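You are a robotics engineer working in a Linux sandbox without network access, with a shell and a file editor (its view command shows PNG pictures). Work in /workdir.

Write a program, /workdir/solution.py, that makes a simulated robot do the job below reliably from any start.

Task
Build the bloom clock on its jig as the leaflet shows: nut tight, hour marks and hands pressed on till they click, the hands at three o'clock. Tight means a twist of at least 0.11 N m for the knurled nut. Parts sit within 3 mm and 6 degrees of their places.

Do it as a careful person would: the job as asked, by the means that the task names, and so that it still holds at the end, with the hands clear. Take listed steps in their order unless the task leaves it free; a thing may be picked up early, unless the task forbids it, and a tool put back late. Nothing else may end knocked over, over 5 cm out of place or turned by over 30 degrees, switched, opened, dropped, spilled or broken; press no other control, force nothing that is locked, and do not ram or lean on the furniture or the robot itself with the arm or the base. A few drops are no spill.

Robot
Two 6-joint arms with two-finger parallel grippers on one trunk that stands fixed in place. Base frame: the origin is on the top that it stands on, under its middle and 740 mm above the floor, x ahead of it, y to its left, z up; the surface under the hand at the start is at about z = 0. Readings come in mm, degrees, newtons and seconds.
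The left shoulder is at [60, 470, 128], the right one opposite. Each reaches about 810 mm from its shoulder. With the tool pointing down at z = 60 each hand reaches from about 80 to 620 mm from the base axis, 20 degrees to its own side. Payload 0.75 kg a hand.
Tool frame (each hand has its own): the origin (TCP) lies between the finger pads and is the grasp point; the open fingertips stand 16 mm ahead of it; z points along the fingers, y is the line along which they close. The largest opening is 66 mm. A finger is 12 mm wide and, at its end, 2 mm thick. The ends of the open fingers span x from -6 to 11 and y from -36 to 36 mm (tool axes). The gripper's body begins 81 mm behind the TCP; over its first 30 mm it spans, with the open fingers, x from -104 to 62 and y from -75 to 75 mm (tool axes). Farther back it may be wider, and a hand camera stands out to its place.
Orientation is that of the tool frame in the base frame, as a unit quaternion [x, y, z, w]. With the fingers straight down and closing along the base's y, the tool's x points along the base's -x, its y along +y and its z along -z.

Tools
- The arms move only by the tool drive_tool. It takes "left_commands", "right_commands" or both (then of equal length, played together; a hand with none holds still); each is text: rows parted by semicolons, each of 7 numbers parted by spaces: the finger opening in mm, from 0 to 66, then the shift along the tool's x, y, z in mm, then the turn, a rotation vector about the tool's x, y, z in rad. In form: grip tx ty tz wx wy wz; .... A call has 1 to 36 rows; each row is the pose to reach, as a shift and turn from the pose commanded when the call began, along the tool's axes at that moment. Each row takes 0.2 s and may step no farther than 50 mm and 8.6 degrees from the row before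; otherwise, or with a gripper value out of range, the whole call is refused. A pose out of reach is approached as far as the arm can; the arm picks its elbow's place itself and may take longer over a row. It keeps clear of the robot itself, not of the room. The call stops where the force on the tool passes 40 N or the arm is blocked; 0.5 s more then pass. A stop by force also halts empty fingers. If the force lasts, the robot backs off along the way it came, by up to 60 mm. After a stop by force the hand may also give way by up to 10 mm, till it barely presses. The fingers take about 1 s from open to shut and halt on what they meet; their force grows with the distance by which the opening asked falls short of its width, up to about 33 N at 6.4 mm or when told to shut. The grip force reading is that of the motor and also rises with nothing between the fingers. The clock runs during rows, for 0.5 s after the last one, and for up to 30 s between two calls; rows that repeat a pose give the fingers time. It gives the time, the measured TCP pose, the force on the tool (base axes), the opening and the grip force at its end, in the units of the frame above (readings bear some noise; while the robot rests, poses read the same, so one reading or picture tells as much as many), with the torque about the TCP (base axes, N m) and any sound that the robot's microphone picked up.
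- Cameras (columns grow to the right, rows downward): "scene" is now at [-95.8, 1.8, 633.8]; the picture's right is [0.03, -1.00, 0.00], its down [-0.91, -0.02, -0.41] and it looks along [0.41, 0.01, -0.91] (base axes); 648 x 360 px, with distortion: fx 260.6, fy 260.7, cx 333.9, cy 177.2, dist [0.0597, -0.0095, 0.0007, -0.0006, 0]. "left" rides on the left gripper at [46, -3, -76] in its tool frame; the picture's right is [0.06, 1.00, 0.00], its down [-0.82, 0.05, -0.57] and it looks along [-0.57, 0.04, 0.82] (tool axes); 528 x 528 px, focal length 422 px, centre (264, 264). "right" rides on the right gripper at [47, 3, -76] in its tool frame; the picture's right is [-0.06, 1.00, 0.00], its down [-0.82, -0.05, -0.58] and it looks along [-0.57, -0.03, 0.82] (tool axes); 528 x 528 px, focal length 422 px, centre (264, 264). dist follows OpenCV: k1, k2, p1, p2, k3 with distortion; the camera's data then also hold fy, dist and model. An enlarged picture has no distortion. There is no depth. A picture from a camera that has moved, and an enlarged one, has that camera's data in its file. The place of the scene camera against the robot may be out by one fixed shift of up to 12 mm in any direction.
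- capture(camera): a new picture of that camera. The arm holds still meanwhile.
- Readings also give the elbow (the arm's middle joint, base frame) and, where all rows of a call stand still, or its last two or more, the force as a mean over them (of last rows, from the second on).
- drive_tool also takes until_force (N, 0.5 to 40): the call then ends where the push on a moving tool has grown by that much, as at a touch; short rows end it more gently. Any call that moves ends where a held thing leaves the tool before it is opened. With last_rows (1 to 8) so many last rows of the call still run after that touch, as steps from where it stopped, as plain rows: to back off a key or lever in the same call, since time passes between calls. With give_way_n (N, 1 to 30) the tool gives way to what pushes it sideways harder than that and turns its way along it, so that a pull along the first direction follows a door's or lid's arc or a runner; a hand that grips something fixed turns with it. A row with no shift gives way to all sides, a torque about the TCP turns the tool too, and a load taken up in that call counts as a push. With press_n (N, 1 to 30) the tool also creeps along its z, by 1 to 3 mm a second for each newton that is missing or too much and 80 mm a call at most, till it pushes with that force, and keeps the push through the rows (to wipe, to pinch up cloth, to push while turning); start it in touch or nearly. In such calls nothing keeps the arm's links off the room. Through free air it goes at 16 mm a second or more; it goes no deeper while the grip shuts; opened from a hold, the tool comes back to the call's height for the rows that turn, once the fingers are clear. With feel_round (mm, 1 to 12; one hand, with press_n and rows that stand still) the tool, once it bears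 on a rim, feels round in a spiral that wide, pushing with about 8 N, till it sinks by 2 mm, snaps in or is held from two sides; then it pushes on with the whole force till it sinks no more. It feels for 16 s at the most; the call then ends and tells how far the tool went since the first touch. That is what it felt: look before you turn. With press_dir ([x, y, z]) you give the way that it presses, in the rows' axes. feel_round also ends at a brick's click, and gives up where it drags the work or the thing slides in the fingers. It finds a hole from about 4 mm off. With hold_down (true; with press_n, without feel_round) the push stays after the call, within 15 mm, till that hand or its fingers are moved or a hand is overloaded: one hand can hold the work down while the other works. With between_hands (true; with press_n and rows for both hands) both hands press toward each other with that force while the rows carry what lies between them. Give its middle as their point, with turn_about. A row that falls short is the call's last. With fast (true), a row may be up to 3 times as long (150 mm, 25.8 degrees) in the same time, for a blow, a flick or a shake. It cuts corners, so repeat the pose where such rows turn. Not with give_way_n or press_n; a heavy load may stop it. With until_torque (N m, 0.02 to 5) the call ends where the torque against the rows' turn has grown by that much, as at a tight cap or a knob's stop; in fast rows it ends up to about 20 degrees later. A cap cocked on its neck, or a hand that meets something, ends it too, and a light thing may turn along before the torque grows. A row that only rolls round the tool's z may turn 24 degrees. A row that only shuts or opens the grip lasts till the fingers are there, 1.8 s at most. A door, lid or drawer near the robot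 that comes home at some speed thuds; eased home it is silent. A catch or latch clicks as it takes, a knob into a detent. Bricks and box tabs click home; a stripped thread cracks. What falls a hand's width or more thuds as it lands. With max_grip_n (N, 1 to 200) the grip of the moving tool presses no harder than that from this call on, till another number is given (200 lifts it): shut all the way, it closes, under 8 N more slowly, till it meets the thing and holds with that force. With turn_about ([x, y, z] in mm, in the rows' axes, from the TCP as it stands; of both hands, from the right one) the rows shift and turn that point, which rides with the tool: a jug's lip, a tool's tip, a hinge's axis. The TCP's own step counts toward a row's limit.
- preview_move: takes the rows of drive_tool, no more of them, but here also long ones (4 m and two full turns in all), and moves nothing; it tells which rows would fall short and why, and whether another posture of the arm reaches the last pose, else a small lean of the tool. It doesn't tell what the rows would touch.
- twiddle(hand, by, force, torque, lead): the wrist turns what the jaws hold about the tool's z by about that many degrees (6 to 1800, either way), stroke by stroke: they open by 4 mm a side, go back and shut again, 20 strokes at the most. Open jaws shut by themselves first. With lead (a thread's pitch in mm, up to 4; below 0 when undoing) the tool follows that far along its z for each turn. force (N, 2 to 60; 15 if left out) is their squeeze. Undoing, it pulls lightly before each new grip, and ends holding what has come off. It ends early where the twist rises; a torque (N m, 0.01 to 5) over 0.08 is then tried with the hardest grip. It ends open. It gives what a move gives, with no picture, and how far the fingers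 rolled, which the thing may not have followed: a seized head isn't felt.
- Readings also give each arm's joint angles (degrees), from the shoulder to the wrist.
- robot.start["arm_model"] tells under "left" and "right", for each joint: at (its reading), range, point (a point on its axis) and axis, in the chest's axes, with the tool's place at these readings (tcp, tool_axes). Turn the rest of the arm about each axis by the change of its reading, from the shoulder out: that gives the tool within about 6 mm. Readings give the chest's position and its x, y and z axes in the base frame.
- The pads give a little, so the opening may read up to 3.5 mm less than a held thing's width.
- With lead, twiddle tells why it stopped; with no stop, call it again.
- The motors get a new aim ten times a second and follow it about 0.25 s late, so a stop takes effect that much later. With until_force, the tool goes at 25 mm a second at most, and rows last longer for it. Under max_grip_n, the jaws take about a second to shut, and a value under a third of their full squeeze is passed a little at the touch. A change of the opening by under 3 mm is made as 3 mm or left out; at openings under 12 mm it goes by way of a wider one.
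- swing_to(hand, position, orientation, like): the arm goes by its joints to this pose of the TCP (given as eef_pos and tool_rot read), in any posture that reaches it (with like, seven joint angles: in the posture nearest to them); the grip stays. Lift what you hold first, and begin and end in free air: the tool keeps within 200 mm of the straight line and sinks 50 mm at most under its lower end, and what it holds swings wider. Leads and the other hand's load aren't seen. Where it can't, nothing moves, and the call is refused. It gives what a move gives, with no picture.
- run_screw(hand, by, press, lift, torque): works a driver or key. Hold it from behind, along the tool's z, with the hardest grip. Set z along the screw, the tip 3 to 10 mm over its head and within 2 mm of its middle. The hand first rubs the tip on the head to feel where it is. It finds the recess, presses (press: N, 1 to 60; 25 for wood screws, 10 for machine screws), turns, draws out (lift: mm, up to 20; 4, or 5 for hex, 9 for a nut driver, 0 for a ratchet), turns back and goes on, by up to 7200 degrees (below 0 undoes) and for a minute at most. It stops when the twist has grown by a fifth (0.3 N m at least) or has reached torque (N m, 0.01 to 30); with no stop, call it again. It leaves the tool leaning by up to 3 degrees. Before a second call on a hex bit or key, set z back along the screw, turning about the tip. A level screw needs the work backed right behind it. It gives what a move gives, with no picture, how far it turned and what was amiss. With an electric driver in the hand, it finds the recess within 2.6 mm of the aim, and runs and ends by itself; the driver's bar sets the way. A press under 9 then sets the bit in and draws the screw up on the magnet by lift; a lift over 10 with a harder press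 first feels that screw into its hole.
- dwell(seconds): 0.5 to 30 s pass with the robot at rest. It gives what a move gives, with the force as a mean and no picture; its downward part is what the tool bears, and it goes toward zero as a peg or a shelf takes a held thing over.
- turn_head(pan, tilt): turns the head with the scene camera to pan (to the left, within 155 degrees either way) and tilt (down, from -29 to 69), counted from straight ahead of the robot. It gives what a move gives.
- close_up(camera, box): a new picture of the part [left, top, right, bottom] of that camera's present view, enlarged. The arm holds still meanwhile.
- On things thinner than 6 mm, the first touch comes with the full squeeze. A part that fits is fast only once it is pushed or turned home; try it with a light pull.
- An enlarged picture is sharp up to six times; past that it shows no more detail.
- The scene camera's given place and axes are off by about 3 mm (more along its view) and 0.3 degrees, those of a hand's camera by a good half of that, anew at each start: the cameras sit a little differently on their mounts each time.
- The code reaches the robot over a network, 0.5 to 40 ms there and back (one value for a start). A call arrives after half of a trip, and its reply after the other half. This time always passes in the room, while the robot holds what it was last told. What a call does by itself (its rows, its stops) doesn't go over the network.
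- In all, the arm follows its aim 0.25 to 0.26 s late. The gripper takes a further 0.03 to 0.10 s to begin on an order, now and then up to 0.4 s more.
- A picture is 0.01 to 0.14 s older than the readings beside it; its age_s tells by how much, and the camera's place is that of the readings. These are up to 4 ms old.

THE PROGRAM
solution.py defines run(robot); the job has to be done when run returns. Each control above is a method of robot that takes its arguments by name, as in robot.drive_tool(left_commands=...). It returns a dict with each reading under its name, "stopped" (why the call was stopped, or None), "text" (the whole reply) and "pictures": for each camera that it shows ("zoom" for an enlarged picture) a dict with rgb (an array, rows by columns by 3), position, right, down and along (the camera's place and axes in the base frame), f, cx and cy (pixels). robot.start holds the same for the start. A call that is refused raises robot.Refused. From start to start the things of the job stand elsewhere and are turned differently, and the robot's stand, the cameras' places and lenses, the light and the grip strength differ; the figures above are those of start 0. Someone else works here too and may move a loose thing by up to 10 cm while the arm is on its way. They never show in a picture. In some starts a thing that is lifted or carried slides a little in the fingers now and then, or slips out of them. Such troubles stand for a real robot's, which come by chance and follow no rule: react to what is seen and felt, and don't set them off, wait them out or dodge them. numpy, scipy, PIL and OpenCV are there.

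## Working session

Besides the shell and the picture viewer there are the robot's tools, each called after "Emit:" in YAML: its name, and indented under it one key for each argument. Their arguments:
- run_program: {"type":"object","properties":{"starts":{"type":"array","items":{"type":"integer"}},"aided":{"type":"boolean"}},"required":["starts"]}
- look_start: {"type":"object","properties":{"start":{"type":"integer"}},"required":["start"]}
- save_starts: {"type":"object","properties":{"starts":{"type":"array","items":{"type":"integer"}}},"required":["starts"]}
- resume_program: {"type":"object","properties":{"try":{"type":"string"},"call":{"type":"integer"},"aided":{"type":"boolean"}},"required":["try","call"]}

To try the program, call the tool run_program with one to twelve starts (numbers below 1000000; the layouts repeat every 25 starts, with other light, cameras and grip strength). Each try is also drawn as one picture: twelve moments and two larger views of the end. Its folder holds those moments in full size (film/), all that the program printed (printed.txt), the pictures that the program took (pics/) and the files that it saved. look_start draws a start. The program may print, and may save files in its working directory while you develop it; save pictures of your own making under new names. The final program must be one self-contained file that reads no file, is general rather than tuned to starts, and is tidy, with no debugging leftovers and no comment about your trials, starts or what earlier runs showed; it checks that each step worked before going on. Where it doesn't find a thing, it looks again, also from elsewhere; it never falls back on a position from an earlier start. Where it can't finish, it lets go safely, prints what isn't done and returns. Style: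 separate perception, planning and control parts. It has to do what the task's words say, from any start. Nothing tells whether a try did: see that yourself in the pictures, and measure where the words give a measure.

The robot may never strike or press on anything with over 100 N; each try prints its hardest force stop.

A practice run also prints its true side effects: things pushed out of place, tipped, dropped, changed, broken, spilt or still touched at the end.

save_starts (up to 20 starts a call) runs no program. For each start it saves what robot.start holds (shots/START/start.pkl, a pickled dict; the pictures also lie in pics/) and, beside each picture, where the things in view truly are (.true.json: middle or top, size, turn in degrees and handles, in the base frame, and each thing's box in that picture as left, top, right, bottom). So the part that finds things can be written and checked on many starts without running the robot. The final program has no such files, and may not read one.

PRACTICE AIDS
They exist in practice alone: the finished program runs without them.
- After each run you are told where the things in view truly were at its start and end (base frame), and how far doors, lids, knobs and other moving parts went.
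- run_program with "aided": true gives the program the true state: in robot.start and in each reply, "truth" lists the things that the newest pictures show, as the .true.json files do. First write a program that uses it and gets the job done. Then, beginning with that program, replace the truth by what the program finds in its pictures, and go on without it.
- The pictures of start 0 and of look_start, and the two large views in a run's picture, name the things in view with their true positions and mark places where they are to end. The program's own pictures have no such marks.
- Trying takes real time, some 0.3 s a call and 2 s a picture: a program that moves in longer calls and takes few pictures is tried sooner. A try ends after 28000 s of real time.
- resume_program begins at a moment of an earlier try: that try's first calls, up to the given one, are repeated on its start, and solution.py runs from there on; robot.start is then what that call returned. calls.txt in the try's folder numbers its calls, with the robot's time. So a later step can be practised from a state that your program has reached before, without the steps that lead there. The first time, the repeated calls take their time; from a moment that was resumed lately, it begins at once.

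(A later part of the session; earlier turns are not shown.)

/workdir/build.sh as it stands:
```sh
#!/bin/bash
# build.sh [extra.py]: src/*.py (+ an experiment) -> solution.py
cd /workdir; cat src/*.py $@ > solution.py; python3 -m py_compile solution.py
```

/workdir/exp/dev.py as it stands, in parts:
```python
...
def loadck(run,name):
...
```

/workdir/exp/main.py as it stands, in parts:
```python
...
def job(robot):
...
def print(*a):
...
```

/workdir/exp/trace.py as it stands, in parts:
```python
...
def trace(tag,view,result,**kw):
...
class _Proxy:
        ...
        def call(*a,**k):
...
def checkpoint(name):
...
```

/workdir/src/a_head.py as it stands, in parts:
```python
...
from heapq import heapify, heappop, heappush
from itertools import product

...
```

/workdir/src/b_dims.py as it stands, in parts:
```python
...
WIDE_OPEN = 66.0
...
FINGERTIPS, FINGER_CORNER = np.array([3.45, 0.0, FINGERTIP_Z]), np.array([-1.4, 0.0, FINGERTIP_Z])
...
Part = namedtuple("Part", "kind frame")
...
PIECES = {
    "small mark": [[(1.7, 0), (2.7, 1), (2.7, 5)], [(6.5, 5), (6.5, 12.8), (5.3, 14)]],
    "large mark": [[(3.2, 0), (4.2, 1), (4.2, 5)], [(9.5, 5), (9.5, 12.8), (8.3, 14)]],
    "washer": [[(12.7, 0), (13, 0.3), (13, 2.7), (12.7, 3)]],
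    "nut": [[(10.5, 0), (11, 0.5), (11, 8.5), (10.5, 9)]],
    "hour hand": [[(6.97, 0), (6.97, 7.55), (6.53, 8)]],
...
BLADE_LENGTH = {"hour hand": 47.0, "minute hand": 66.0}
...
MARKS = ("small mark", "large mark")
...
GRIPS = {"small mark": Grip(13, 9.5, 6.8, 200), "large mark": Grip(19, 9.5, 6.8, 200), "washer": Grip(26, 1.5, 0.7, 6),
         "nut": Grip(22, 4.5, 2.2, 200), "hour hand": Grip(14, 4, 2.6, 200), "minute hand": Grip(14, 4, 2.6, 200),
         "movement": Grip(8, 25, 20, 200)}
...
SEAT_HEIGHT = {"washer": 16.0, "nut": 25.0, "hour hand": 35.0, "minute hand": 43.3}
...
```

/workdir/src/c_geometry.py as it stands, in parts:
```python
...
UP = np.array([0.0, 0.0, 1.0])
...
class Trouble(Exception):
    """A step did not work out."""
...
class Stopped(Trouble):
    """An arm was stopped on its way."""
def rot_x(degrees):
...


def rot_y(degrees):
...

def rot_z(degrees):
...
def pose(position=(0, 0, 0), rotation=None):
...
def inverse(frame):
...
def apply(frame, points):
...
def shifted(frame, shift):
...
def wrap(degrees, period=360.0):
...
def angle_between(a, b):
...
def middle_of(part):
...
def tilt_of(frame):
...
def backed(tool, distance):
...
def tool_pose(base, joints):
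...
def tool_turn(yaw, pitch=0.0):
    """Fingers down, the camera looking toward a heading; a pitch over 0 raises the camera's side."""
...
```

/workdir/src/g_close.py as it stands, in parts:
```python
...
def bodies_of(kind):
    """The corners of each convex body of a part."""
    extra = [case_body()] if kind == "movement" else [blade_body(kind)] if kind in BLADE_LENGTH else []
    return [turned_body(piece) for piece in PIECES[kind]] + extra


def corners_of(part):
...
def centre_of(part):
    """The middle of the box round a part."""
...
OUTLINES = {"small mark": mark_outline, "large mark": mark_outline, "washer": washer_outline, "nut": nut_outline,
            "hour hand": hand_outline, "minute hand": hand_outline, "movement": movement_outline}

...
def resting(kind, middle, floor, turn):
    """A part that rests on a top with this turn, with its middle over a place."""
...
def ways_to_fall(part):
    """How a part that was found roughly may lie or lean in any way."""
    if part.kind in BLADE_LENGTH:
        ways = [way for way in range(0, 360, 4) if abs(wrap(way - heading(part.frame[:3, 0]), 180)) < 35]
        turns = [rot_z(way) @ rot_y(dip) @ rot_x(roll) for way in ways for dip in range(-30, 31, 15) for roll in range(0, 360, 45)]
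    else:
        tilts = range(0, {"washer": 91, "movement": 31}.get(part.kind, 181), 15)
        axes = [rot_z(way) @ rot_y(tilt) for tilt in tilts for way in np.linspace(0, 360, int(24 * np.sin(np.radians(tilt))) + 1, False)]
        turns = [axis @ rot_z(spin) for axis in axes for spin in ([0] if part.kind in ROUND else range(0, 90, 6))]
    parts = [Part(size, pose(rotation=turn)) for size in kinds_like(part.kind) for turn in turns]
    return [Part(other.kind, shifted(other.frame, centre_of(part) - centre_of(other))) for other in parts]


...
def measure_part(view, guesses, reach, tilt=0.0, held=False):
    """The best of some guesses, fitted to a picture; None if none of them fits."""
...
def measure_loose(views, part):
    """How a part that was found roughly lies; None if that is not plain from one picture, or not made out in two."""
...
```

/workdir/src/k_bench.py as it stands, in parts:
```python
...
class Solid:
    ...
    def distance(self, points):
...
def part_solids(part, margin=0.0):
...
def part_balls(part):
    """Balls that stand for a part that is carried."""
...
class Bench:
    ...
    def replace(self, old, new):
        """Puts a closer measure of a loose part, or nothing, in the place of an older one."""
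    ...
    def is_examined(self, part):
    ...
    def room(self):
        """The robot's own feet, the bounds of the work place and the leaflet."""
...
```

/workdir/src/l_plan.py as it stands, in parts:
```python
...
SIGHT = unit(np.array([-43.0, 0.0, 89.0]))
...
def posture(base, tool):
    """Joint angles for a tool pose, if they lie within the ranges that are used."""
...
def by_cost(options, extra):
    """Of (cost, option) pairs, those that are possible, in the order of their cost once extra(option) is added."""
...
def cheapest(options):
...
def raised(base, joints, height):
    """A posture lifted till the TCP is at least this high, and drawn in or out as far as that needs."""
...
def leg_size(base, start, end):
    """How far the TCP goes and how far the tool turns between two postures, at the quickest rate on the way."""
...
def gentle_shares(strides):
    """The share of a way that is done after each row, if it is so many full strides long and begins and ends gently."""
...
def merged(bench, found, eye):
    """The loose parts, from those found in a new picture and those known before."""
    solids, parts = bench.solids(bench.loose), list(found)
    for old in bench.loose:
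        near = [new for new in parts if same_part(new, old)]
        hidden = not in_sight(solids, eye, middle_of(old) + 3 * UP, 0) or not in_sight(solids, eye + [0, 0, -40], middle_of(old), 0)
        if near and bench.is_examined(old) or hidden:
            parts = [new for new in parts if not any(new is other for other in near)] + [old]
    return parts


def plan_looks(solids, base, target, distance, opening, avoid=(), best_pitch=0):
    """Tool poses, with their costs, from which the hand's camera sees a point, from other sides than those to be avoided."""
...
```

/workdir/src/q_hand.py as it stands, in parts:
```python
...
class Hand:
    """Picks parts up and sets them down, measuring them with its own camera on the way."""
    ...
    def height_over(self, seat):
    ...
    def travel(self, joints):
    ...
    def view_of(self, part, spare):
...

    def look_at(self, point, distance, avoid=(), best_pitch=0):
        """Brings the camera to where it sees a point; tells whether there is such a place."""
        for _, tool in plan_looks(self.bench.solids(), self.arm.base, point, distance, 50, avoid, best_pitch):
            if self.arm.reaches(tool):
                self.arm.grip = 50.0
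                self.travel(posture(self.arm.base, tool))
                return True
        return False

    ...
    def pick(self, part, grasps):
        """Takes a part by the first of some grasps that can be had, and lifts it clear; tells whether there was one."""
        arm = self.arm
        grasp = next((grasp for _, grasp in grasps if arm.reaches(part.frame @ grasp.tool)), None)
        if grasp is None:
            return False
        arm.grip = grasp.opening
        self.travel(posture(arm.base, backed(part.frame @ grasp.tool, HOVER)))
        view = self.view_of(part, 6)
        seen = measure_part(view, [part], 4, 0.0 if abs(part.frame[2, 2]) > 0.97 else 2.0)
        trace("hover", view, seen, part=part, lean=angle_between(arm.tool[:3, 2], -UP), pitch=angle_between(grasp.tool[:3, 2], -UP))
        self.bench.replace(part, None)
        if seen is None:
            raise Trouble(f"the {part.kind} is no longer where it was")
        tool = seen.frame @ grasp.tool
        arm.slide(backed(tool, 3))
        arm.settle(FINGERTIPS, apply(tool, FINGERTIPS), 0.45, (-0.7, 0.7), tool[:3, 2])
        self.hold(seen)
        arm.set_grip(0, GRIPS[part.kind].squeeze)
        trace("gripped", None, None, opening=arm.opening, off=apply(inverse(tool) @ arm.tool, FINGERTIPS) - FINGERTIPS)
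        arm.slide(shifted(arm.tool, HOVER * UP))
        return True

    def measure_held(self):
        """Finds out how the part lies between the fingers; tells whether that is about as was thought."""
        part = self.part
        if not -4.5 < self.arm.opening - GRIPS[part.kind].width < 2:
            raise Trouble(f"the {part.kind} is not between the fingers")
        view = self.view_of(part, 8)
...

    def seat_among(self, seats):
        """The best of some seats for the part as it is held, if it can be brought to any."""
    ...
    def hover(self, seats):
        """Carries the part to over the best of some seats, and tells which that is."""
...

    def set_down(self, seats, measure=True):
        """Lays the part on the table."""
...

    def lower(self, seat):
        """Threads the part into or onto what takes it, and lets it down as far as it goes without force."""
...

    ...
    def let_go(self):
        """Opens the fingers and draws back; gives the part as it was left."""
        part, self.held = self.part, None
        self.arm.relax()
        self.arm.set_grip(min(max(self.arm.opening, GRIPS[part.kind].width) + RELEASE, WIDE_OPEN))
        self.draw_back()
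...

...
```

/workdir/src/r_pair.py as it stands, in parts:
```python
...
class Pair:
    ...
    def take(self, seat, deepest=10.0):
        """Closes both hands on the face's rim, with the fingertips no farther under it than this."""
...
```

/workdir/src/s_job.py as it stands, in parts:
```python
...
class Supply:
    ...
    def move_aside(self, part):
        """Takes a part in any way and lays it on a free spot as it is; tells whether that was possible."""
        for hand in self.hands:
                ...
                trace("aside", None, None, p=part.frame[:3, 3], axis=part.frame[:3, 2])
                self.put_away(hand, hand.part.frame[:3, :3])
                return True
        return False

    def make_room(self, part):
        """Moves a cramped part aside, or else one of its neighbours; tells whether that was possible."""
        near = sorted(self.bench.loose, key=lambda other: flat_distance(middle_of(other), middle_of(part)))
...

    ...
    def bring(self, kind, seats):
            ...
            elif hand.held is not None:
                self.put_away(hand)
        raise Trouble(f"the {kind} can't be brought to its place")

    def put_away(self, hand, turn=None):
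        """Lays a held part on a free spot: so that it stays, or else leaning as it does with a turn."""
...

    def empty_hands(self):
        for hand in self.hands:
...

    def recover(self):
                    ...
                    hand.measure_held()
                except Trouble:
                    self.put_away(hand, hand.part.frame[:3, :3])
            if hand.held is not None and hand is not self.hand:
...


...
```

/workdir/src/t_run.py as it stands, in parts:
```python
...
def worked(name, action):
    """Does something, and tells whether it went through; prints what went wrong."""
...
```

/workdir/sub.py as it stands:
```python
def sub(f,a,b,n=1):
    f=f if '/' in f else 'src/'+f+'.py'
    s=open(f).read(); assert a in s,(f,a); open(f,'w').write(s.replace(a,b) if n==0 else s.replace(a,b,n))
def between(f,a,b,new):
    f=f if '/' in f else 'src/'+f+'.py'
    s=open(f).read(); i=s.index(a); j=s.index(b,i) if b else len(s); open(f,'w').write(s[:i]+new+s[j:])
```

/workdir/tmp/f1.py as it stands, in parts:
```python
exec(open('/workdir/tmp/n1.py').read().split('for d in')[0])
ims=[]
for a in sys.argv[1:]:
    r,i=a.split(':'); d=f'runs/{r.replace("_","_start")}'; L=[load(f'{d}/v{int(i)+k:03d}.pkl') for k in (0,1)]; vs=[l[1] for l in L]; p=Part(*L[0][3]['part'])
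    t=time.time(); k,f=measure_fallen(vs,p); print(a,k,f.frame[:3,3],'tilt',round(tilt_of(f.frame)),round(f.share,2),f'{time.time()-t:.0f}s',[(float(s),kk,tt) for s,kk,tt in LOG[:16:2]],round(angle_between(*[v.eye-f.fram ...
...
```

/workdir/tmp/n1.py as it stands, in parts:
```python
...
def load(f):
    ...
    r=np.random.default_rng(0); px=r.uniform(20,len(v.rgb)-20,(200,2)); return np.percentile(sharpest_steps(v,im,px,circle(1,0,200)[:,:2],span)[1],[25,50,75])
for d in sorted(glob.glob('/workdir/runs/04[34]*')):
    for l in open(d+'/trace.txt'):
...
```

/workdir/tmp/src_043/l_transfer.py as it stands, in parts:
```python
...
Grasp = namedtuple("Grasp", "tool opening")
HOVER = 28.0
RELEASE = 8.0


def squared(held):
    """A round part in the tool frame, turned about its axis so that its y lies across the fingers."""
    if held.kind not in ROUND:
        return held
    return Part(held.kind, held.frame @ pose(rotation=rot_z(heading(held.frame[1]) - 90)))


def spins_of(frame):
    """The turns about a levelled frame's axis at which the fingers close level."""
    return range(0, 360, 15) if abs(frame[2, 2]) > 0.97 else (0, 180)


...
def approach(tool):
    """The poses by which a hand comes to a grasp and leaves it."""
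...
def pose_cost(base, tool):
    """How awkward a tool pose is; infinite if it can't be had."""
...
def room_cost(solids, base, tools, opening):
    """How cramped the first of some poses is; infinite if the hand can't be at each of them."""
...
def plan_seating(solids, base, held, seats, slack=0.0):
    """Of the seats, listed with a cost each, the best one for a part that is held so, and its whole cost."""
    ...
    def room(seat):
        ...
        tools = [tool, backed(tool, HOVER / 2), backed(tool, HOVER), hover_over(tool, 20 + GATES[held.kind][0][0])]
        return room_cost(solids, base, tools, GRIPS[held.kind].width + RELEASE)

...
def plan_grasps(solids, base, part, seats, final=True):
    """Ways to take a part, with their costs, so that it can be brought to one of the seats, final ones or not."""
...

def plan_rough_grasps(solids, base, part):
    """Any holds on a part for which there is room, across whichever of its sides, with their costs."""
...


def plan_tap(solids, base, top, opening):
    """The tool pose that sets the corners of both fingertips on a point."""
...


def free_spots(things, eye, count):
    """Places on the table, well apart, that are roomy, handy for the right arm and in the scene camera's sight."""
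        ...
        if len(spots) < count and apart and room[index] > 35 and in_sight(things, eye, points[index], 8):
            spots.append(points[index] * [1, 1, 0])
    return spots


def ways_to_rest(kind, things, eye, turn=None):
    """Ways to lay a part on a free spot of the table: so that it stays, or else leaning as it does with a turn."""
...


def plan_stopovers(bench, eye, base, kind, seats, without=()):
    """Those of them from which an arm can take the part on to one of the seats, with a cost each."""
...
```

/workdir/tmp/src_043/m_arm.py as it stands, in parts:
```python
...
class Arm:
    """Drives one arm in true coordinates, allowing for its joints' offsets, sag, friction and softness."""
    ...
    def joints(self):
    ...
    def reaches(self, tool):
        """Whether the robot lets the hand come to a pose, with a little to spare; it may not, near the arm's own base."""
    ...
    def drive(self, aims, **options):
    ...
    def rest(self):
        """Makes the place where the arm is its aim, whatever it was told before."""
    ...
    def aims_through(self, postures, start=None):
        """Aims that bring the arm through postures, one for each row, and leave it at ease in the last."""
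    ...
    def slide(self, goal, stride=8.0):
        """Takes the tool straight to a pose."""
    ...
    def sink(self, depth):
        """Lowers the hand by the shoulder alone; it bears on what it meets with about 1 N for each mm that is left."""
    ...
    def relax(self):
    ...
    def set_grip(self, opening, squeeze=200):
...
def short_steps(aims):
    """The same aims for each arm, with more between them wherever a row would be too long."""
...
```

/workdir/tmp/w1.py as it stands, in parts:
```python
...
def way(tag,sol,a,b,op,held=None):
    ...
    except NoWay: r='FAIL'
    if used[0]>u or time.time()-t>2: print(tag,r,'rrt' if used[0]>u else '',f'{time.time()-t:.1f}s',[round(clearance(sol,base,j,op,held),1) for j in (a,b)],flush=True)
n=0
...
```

View /workdir/tmp/a.png

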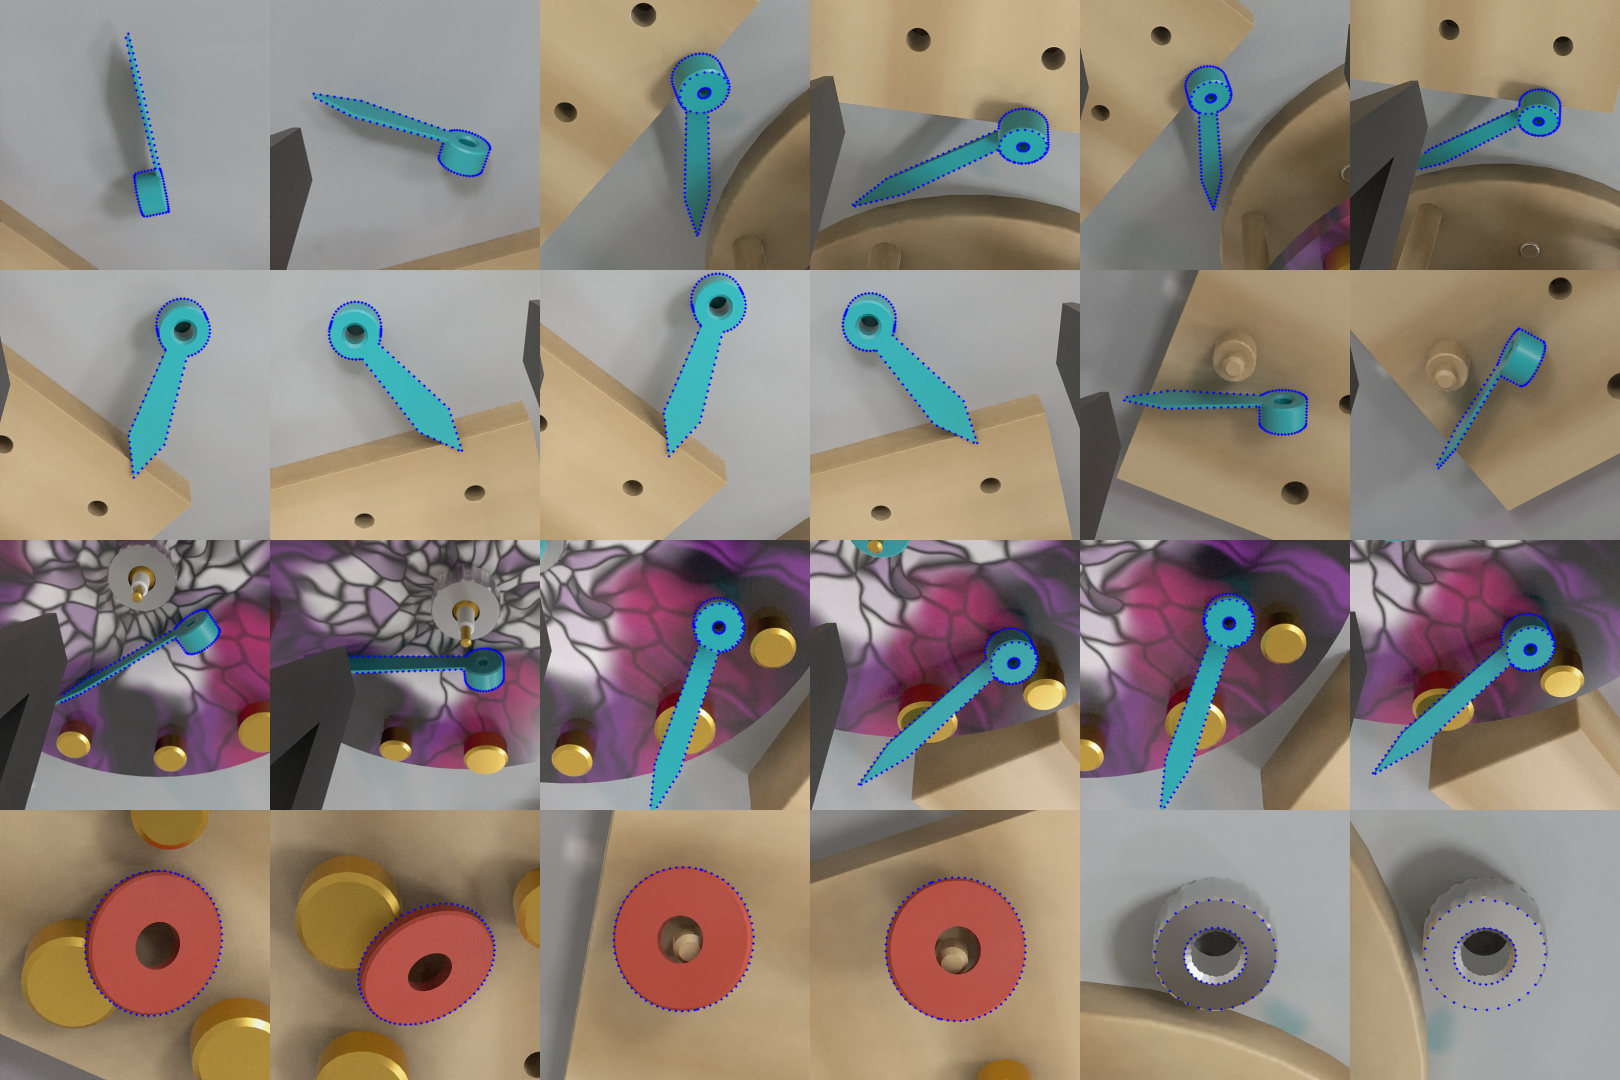

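```bash
cd /workdir; cat > tmp/ed.py <<'E'
from sub import *
sub('a_head','from itertools import product','from itertools import islice, product')
sub('g_close','for dip in range(-30, 31, 15)','for dip in range(-45, 31, 15)')
sub('l_transfer','''RELEASE = 8.0
''','''RELEASE = 8.0
# The ways in which a hand can lean to tip a part over.
TIPPINGS = [tool_turn(0, pitch) @ rot_x(roll) for pitch in range(-42, 50, 7) for roll in (-42, -33, 0, 33, 42)]


def round_corners(part):
    """Points on the edges of a part's round pieces."""
    return apply(part.frame, np.concatenate(bodies_of(part.kind)[:len(PIECES[part.kind])]))


def width_of(held):
    """How wide a part in the tool frame is between the fingers."""
    return np.ptp(round_corners(held)[:, 1])
''')
sub('l_transfer','''    """The turns about a levelled frame's axis at which the fingers close level."""
    return range(0, 360, 15) if abs(frame[2, 2]) > 0.97 else (0, 180)''','''    """The turns about a levelled frame's axis at which the fingers close about level."""
    return range(0, 360, 15) if abs(frame[2, 2]) > 0.8 else (0, 180)''')
sub('l_transfer','GRIPS[held.kind].width + RELEASE','width_of(held) + RELEASE')
between('l_transfer','def plan_rough_grasps','def plan_tap','''def upset(part):
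    """How far a part that is let go so is from coming to stand upright."""
    fall = middle_of(part)[2] - corners_of(part)[:, 2].min()
    return tilt_of(part.frame) / 3 + fall / 2 + 20 * part.frame[2, 0] ** 4 * (part.kind in BLADE_LENGTH)


def plan_rough_grasps(solids, base, part):
    """Any holds on a part for which there is room, with their costs; those by which it can be tipped upright come first."""
    corners, options = round_corners(part), []
    for yaw, pitch in product(range(0, 360, 10), (0, -15, 15, -30, 30, -41, 41, 48)):
        turn = tool_turn(yaw, pitch)
        across = (corners - middle_of(part)) @ turn[:, 1]
        tips = middle_of(part) + turn[:, 1] * (across.max() + across.min()) / 2
        tips[2] = corners[:, 2].min() + 0.3 * np.ptp(corners[:, 2]) + 4 * abs(np.sin(np.radians(pitch)))
        askew = abs(wrap(angle_between(turn[:, 1], part.frame[:3, 2]), 90))
        cost = askew / 2 + min(upset(Part(part.kind, pose(rotation=tipping @ turn.T) @ part.frame)) for tipping in TIPPINGS)
        for aside, gap in product((0, -2.5, 2.5, -4.5, 4.5), (9, 4.5)):
            tool = pose(tips - turn @ (FINGERTIPS + [aside, 0, 0]), turn)
            options.append((cost + pose_cost(base, tool) + abs(aside) - gap / 3, Grasp(inverse(part.frame) @ tool, np.ptp(across) + gap)))
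    solids = solids + part_solids(part)[len(PIECES[part.kind]):]
    return by_cost(options, lambda grasp: room_cost(solids, base, approach(part.frame @ grasp.tool), grasp.opening))


''')
between('l_transfer','def ways_to_rest','def plan_stopovers','''def ways_to_lay(kind, turns, height, things, eye):
    """A part with each of some turns, this high over each free spot of the table where it has room."""
    parts = [resting(kind, spot, height, turn) for spot in free_spots(things, eye, 3) for turn in turns]
    balls = np.concatenate([part_balls(part)[:, :3] for part in parts] or [np.zeros((0, 3))])
    gaps = np.min([thing.distance(balls) for thing in things], 0)
    return [part for part, own in zip(parts, np.array_split(gaps, len(parts) or 1)) if own.min() > 10]


def ways_to_rest(kind, things, eye):
    """Ways to lay a part on the table so that it stays."""
    turns = [rot_z(way) for way in range(0, 360, 45 if kind in BLADE_LENGTH else 360)]
    return ways_to_lay(kind, turns + [rot_z(way) @ rot_y(90) for way in range(0, 360, 45) if kind in MARKS], 0, things, eye)


def ways_to_tip(held, things, eye):
    """Ways to let go of a part, as it is held, just over the table."""
    turns = [rot_z(way) @ tipping @ held.frame[:3, :3] for way in range(0, 360, 45) for tipping in TIPPINGS]
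    return ways_to_lay(held.kind, turns, 1.5, things, eye)


''')
sub('l_plan','''        if near and bench.is_examined(old) or hidden:''','''        if near and bench.is_examined(old) or hidden or old.kind == "nut" and tilt_of(old.frame) > 15:''')
sub('l_plan','''    """The loose parts, from those found in a new picture and those known before."""''','''    """The loose parts, from those found in a new picture and those known before; a tipped nut may not show in one."""''')
between('q_hand','    def look_at(','        view = self.view_of(part, 6)\n        seen = measure_part(view, [part], 4, 0.0','''    def come_to(self, tool, opening):
        """Brings the hand to a pose; tells whether there is a way."""
        self.arm.grip = opening
        try:
            self.travel(posture(self.arm.base, tool))
        except NoWay:
            return False
        return True

    def look_at(self, point, distance, avoid=(), best_pitch=0):
        """Brings the camera to where it sees a point; tells whether there is such a place."""
        looks = (tool for _, tool in plan_looks(self.bench.solids(), self.arm.base, point, distance, 50, avoid, best_pitch))
        return any(self.come_to(tool, 50.0) for tool in islice(filter(self.arm.reaches, looks), 3))

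    def examine(self, part):
        """How a loose part lies, as seen from near by; None if it is not made out."""
        sights, views, found = [], [], None
        while found is None and len(views) < 2 and self.look_at(centre_of(part), 185, sights):
            sights.append(self.arm.tool[:3, :3] @ SIGHT)
            views.append(self.view_of(part, 12))
            found = measure_loose(views, part)
            trace("examine", views[-1], found, part=part)
        return found

    def pick(self, part, grasps):
        """Takes a part by the first of some grasps that can be had, and lifts it clear; tells whether there was one."""
        arm = self.arm
        grasps = islice((grasp for _, grasp in grasps if arm.reaches(part.frame @ grasp.tool)), 3)
        grasp = next((grasp for grasp in grasps if self.come_to(backed(part.frame @ grasp.tool, HOVER), grasp.opening)), None)
        if grasp is None:
            return False
''')
sub('q_hand','self.arm.opening - GRIPS[part.kind].width < 2','self.arm.opening - width_of(self.held) < 2')
between('q_hand','    def set_down(','    def lower(','''    def set_down(self, seats):
        """Lays the part on the table."""
        seat = self.hover(seats)
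        with suppress(Trouble):
            self.measure_held()
        self.arm.slide(shifted(seat @ inverse(self.held.frame), 4 * UP))
        self.arm.sink(max(self.height_over(seat), 0))
        part = self.let_go()
        self.bench.loose.append(resting(part.kind, middle_of(part), 0, part.frame[:3, :3]))

''')
sub('q_hand','''        part, self.held = self.part, None
        self.arm.relax()
        self.arm.set_grip(min(max(self.arm.opening, GRIPS[part.kind].width) + RELEASE, WIDE_OPEN))''','''        part, width, self.held = self.part, width_of(self.held), None
        self.arm.relax()
        self.arm.set_grip(min(max(self.arm.opening, width) + RELEASE, WIDE_OPEN))''')
sub('s_job','''        """Takes a part in any way and lays it on a free spot as it is; tells whether that was possible."""''','''        """Takes a part in any way and lays it on a free spot, as upright as may be; tells whether that was possible."""''')
sub('s_job','''                self.put_away(hand, hand.part.frame[:3, :3])
                return True''','''                self.put_away(hand)
                return True''')
sub('s_job','''        """Moves a cramped part aside, or else one of its neighbours; tells whether that was possible."""''','''        """Moves an awkward part aside, or else one of its neighbours; tells whether that was possible."""''')
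between('s_job','    def put_away(','    def empty_hands','''    def put_away(self, hand):
        """Lays a held part on a free spot: so that it stays, or else tipped as far upright as may be."""
        things = self.bench.things()
        seats = [(0, part.frame) for part in ways_to_rest(hand.held.kind, things, self.eye)]
        if hand.seat_among(seats) is None:
            seats = [(upset(part), part.frame) for part in ways_to_tip(hand.held, things, self.eye)]
        hand.set_down(seats)

''')
sub('s_job','''                except Trouble:
                    self.put_away(hand, hand.part.frame[:3, :3])''','''                except Trouble:
                    self.put_away(hand)''')
E
python3 tmp/ed.py; ./build.sh exp/trace.py exp/main.py
cat > tmp/r1.py <<'E'
exec(open('/workdir/tmp/n1.py').read().split('for d in')[0])
eye=np.array([-95,0,633.])
cases=[('044_14',333,'small mark 8'),('044_15',345,'hour hand'),('044_18',409,'small mark 8'),('044_19',301,'small mark 8'),('044_19',364,'small mark 8'),('044_16',500,'hour hand'),('044_16',31,'movement'),('044_18',21,'movement'),('044_15',54,'face')]
P=pickle.load(open('tmp/r1.pkl','rb')) if os.path.exists('tmp/r1.pkl') else {}
def show(tool): return f'lean {angle_between(tool[:3,2],-UP):.0f}'
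def test(B,base,part,depth=0):
    kind=part.kind; seats=[(0,pose(np.r_[B.jig[:2,3],40+SEAT_HEIGHT[kind]],rot_z(-90*(kind=='hour hand'))))]
    sol=B.solids([part]); t=time.time(); c,g=cheapest(plan_grasps(sol,base,part,seats))
    if g: print('   direct',round(c,1),show(part.frame@g.tool),f'{time.time()-t:.1f}s'); return
    stops=plan_stopovers(B,eye,base,kind,seats,[part]); c,g=cheapest(plan_grasps(sol,base,part,stops,False))
    if g: print('   relay',round(c,1),show(part.frame@g.tool),f'{time.time()-t:.1f}s'); return
    t1=time.time(); c,g=cheapest(plan_rough_grasps(sol,base,part))
    if not g: print('   NONE'); return
    held=squared(Part(kind,inverse(g.tool))); t2=time.time()
    s=plan_seating(sol,base,held,[(0,p.frame) for p in ways_to_rest(kind,B.things([part]),eye)],0.8)[1]
    if s is None: s=plan_seating(sol,base,held,[(upset(p),p.frame) for p in ways_to_tip(held,B.things([part]),eye)],0.8)[1]
    print('   rough',round(c,1),show(part.frame@g.tool),'op',round(g.opening,1),'closing',g.tool[:3,1],'->',None if s is None else (round(tilt_of(s)),'blade z',round(s[2,0],2),show(s@g.tool),s[:3,3]),f'{t1-t:.1f} {t2-t1:.1f} {time.time()-t2:.1f}s')
for r,i,ck in cases:
    d=f'runs/{r.replace("_","_start")}'
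    if (r,i) not in P:
        L=[load(f'{d}/v{i+k:03d}.pkl') for k in (0,1)]; P[r,i]=tuple(measure_loose([l[1] for l in L],Part(*L[0][3]['part']))); pickle.dump(P,open('tmp/r1.pkl','wb'))
    part=Part(*P[r,i]); B,S=loadck(r,ck); B.loose=[p for p in B.loose if p.kind!=part.kind]+[part]
    print(r,i,part.kind,round(tilt_of(part.frame)),flush=True); test(B,S['right']['base'],part)
    if i==54:
        part=resting('nut',np.array([200,-200,0.]),0,rot_z(30)@rot_y(90)); B.loose[-1]=part; test(B,S['right']['base'],part)
E
timeout 570 python3 tmp/r1.py
```

```text
044_14 333 hour hand 89
   rough 12.5 lean 41 op 23.5 closing [-0.99  0.06 -0.09] -> (8, 'blade z', np.float64(-0.1), 'lean 42', array([ 130.44, -170.37,    6.12])) 11.6 0.9 1.0s
044_15 345 minute hand 15
   direct 3.5 lean 8 1.8s
044_18 409 hour hand 173
   rough 36.1 lean 30 op 23.0 closing [ 0.4  -0.92  0.02] -> (96, 'blade z', np.float64(0.67), 'lean 51', array([ 268.66, -306.26,    9.24])) 11.0 1.0 1.1s
044_19 301 hour hand 90
   rough 10.1 lean 48 op 23.3 closing [-1.    0.04 -0.06] -> (0, 'blade z', np.float64(0.0), 'lean 42', array([ 470., -430.,    0.])) 5.1 0.9 0.0s
044_19 364 minute hand 90
   rough 17.5 lean 15 op 23.0 closing [ 1.   -0.05  0.01] -> (33, 'blade z', np.float64(-0.04), 'lean 42', array([ 130.04, -167.8 ,    5.43])) 9.8 0.9 1.2s
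044_16 500 minute hand 16
   direct 1.9 lean 16 0.5s
044_16 31 washer 25
   rough 10.5 lean 15 op 30.5 closing [-0.06 -1.   -0.03] -> (19, 'blade z', np.float64(0.33), 'lean 60', array([ 470.5 , -429.96,    5.7 ])) 3.8 2.3 3.4s
044_18 21 washer 30
   direct 1.7 lean 13 0.4s
044_15 54 nut 180
   rough 36.1 lean 41 op 31.0 closing [ 0.34  0.94 -0.  ] -> (97, 'blade z', np.float64(0.99), 'lean 45', array([ 314.47, -430.  ,   13.45])) 0.2 1.1 1.6s
   rough 12.4 lean 15 op 31.0 closing [ 0. -1.  0.] -> (29, 'blade z', np.float64(0.49), 'lean 104', array([ 312.11, -429.37,    6.65])) 0.5 0.9 0.9s
```

```bash
cd /workdir; cat > tmp/ed.py <<'E'
from sub import *
sub('l_transfer','''    balls = np.concatenate([part_balls(part)[:, :3] for part in parts] or [np.zeros((0, 3))])
    gaps = np.min([thing.distance(balls) for thing in things], 0)
    return [part for part, own in zip(parts, np.array_split(gaps, len(parts) or 1)) if own.min() > 10]''',
'''    points = np.concatenate([part_balls(part)[:, :3] for part in parts])
    gaps = np.min([thing.distance(points) for thing in things], 0).reshape(len(parts), -1).min(1)
    return [part for part, gap in zip(parts, gaps) if gap > 10]''')
sub('l_transfer','''            spots.append(points[index] * [1, 1, 0])
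''','''            spots.append(points[index] * [1, 1, 0])
    if not spots:
        raise Trouble("there is no free spot on the table")
''')
E
python3 tmp/ed.py
cat > exp/stress2.py <<'E'

# practice only: let some parts fall again and again on their carry
TRIES=3; GO_ON=True; CYCLES={'washer':5,'nut':4,'hour hand':4,'minute hand':4}
SKIP=[f'{s} mark {i}' for s in('large','small') for i in range(1,9)]+['looking the clock over']
_start=int(os.getcwd().split('start')[-1].split('_')[0]); _rng=np.random.default_rng(_start+int(os.path.basename(os.getcwd())[:3])*1000)
_drop=dict(on=False,left=dict(CYCLES),home={})
_hover=Hand.hover
def hover(self,seats):
    kind=self.held.kind
    if _drop['left'].get(kind) and seats[0][1][2,3]>30:
        _drop['left'][kind]-=1
        home=_drop['home'].setdefault(kind,self.arm.joints.copy())
        if np.abs(home-self.arm.joints).max()>1:
            with suppress(Trouble): self.travel(raised(self.arm.base,home,90))
        _drop['on']=True
    try: return _hover(self,seats)
    finally: _drop['on']=False
Hand.hover=hover
_follow=Arm.follow
def follow(self,way,stride=42.0):
    if not (_drop['on'] and self.grip==0): return _follow(self,way,stride)
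    _drop['on']=False; postures=[]
    for start,end in zip([self.joints,*way],way):
        length,turn=leg_size(self.base,start,end); postures+=[start+s*(end-start) for s in gentle_shares(max(length/stride,turn/7.0))]
    aims=short_steps({self:self.aims_through(postures)})[self]; k=int(_rng.integers(1,len(aims)-2)); aims=aims[:k+5]
    if len(aims)>36: self.drive(aims[:-20]); k-=len(aims)-20; aims=aims[-20:]
    rows=self.rows(aims).split('; '); wide=self.opening+7
    rows=[r if i<k else ' '.join([f'{wide:.1f}']+r.split()[1:]) for i,r in enumerate(rows)]
    self.take(self.link.call('drive_tool',**{self.side+'_commands':'; '.join(rows)})); self.rest()
    trace('DROP',None,None,at=tool_pose(self.base,aims[min(k+1,len(aims)-1)]+self.offsets)[:3,3])
    self.set_grip(0); _drop['just']=True; raise Stopped('test drop')
Arm.follow=follow
def carried_out(job,name,step):
    fails=0
    while fails<TRIES:
        _drop['just']=False
        if worked(name,step): checkpoint(name); return True
        fails=0 if _drop['just'] else fails+1
        any(worked('getting clear',job.recover) for _ in range(3))
    if name=='nut': SKIP.extend(['screwing the nut down','tightening the nut'])
    return False
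E
./build.sh exp/trace.py exp/main.py exp/stress2.py
```

```text
(no output)
```

Emit:
run_program:
  starts: [3,7]

```text
start 3: the program ran to its end; ended at 1961 s after 1484 calls; force stops 0; side effects: none; picture: runs/045_start3/film.png
truly, at the start (base frame, mm): clock movement middle [188.0, -145.0, 25.0], turned -64.0 degrees; rubber washer middle [403.0, -357.0, 23.0], turned -90.0 degrees; painted clock face middle [311.0, 137.0, 48.0], turned -78.0 degrees; knurled nut middle [170.0, -266.0, 5.0], turned 155.0 degrees; large hour mark middle [484.0, -268.0, 7.0], turned -4.0 degrees; small hour mark middle [367.0, -247.0, 14.0], turned -90.0 degrees; large hour mark middle [439.0, -247.0, 14.0], turned -90.0 degrees; small hour mark middle [289.0, -257.0, 7.0], turned -180.0 degrees; large hour mark middle [485.0, -361.0, 7.0], turned 96.0 degrees; large hour mark middle [439.0, -319.0, 14.0], turned -90.0 degrees; small hour mark middle [320.0, -194.0, 7.0], turned 43.0 degrees; small hour mark middle [403.0, -319.0, 14.0], turned -90.0 degrees; hour hand middle [211.0, -318.0, 4.0], turned -35.0 degrees; minute hand middle [232.0, -512.0, 4.0], turned -26.0 degrees; oak frame strip middle [362.0, 463.0, 11.0], turned -179.0 degrees; oak frame strip middle [358.0, 515.0, 11.0], turned 0.0 degrees
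truly, at the end (base frame, mm): 
FAILED at nut
FAILED at minute hand
done

start 7: the program ran to its end; ended at 1493 s after 1165 calls; force stops 0; side effects: none; picture: runs/045_start7/film.png
truly, at the start (base frame, mm): clock movement middle [488.0, -173.0, 25.0], turned -78.0 degrees; rubber washer middle [403.0, -407.0, 23.0], turned -90.0 degrees; painted clock face middle [346.0, 81.0, 48.0], turned -92.0 degrees; knurled nut middle [175.0, -279.0, 5.0], turned -37.0 degrees; large hour mark middle [506.0, -285.0, 7.0], turned -97.0 degrees; small hour mark middle [367.0, -261.0, 14.0], turned -90.0 degrees; small hour mark middle [296.0, -239.0, 7.0], turned 34.0 degrees; large hour mark middle [272.0, -196.0, 7.0], turned 148.0 degrees; small hour mark middle [318.0, -275.0, 7.0], turned -171.0 degrees; small hour mark middle [200.0, -427.0, 7.0], turned -81.0 degrees; large hour mark middle [468.0, -319.0, 8.0], turned 40.0 degrees; small hour mark middle [336.0, -213.0, 7.0], turned 109.0 degrees; small hour mark middle [403.0, -297.0, 14.0], turned -90.0 degrees; large hour mark middle [496.0, -359.0, 7.0], turned -16.0 degrees; small hour mark middle [251.0, -283.0, 7.0], turned 45.0 degrees; small hour mark middle [403.0, -369.0, 14.0], turned -90.0 degrees
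truly, at the end (base frame, mm): painted clock face middle [358.0, -110.0, 62.0], turned -90.0 degrees; knurled nut middle [156.0, -150.0, 11.0], turned 180.0 degrees; large hour mark middle [506.0, -285.0, 7.0], turned -97.0 degrees; small hour mark middle [367.0, -261.0, 14.0], turned -89.0 degrees; small hour mark middle [296.0, -239.0, 7.0], turned 34.0 degrees; large hour mark middle [272.0, -196.0, 7.0], turned 148.0 degrees; small hour mark middle [318.0, -275.0, 7.0], turned -171.0 degrees; small hour mark middle [191.0, -251.0, 7.0], turned -41.0 degrees; large hour mark middle [468.0, -319.0, 8.0], turned 40.0 degrees; small hour mark middle [336.0, -213.0, 7.0], turned 109.0 degrees; small hour mark middle [403.0, -297.0, 14.0], turned -90.0 degrees; large hour mark middle [496.0, -359.0, 7.0], turned -16.0 degrees; small hour mark middle [260.0, -289.0, 6.0], turned 83.0 degrees; small hour mark middle [403.0, -369.0, 14.0], turned -90.0 degrees; hour hand middle [357.0, -131.0, 79.0], turned -90.0 degrees; minute hand middle [191.0, -488.0, 4.0], turned -150.0 degrees
FAILED at nut
FAILED at minute hand
done
```

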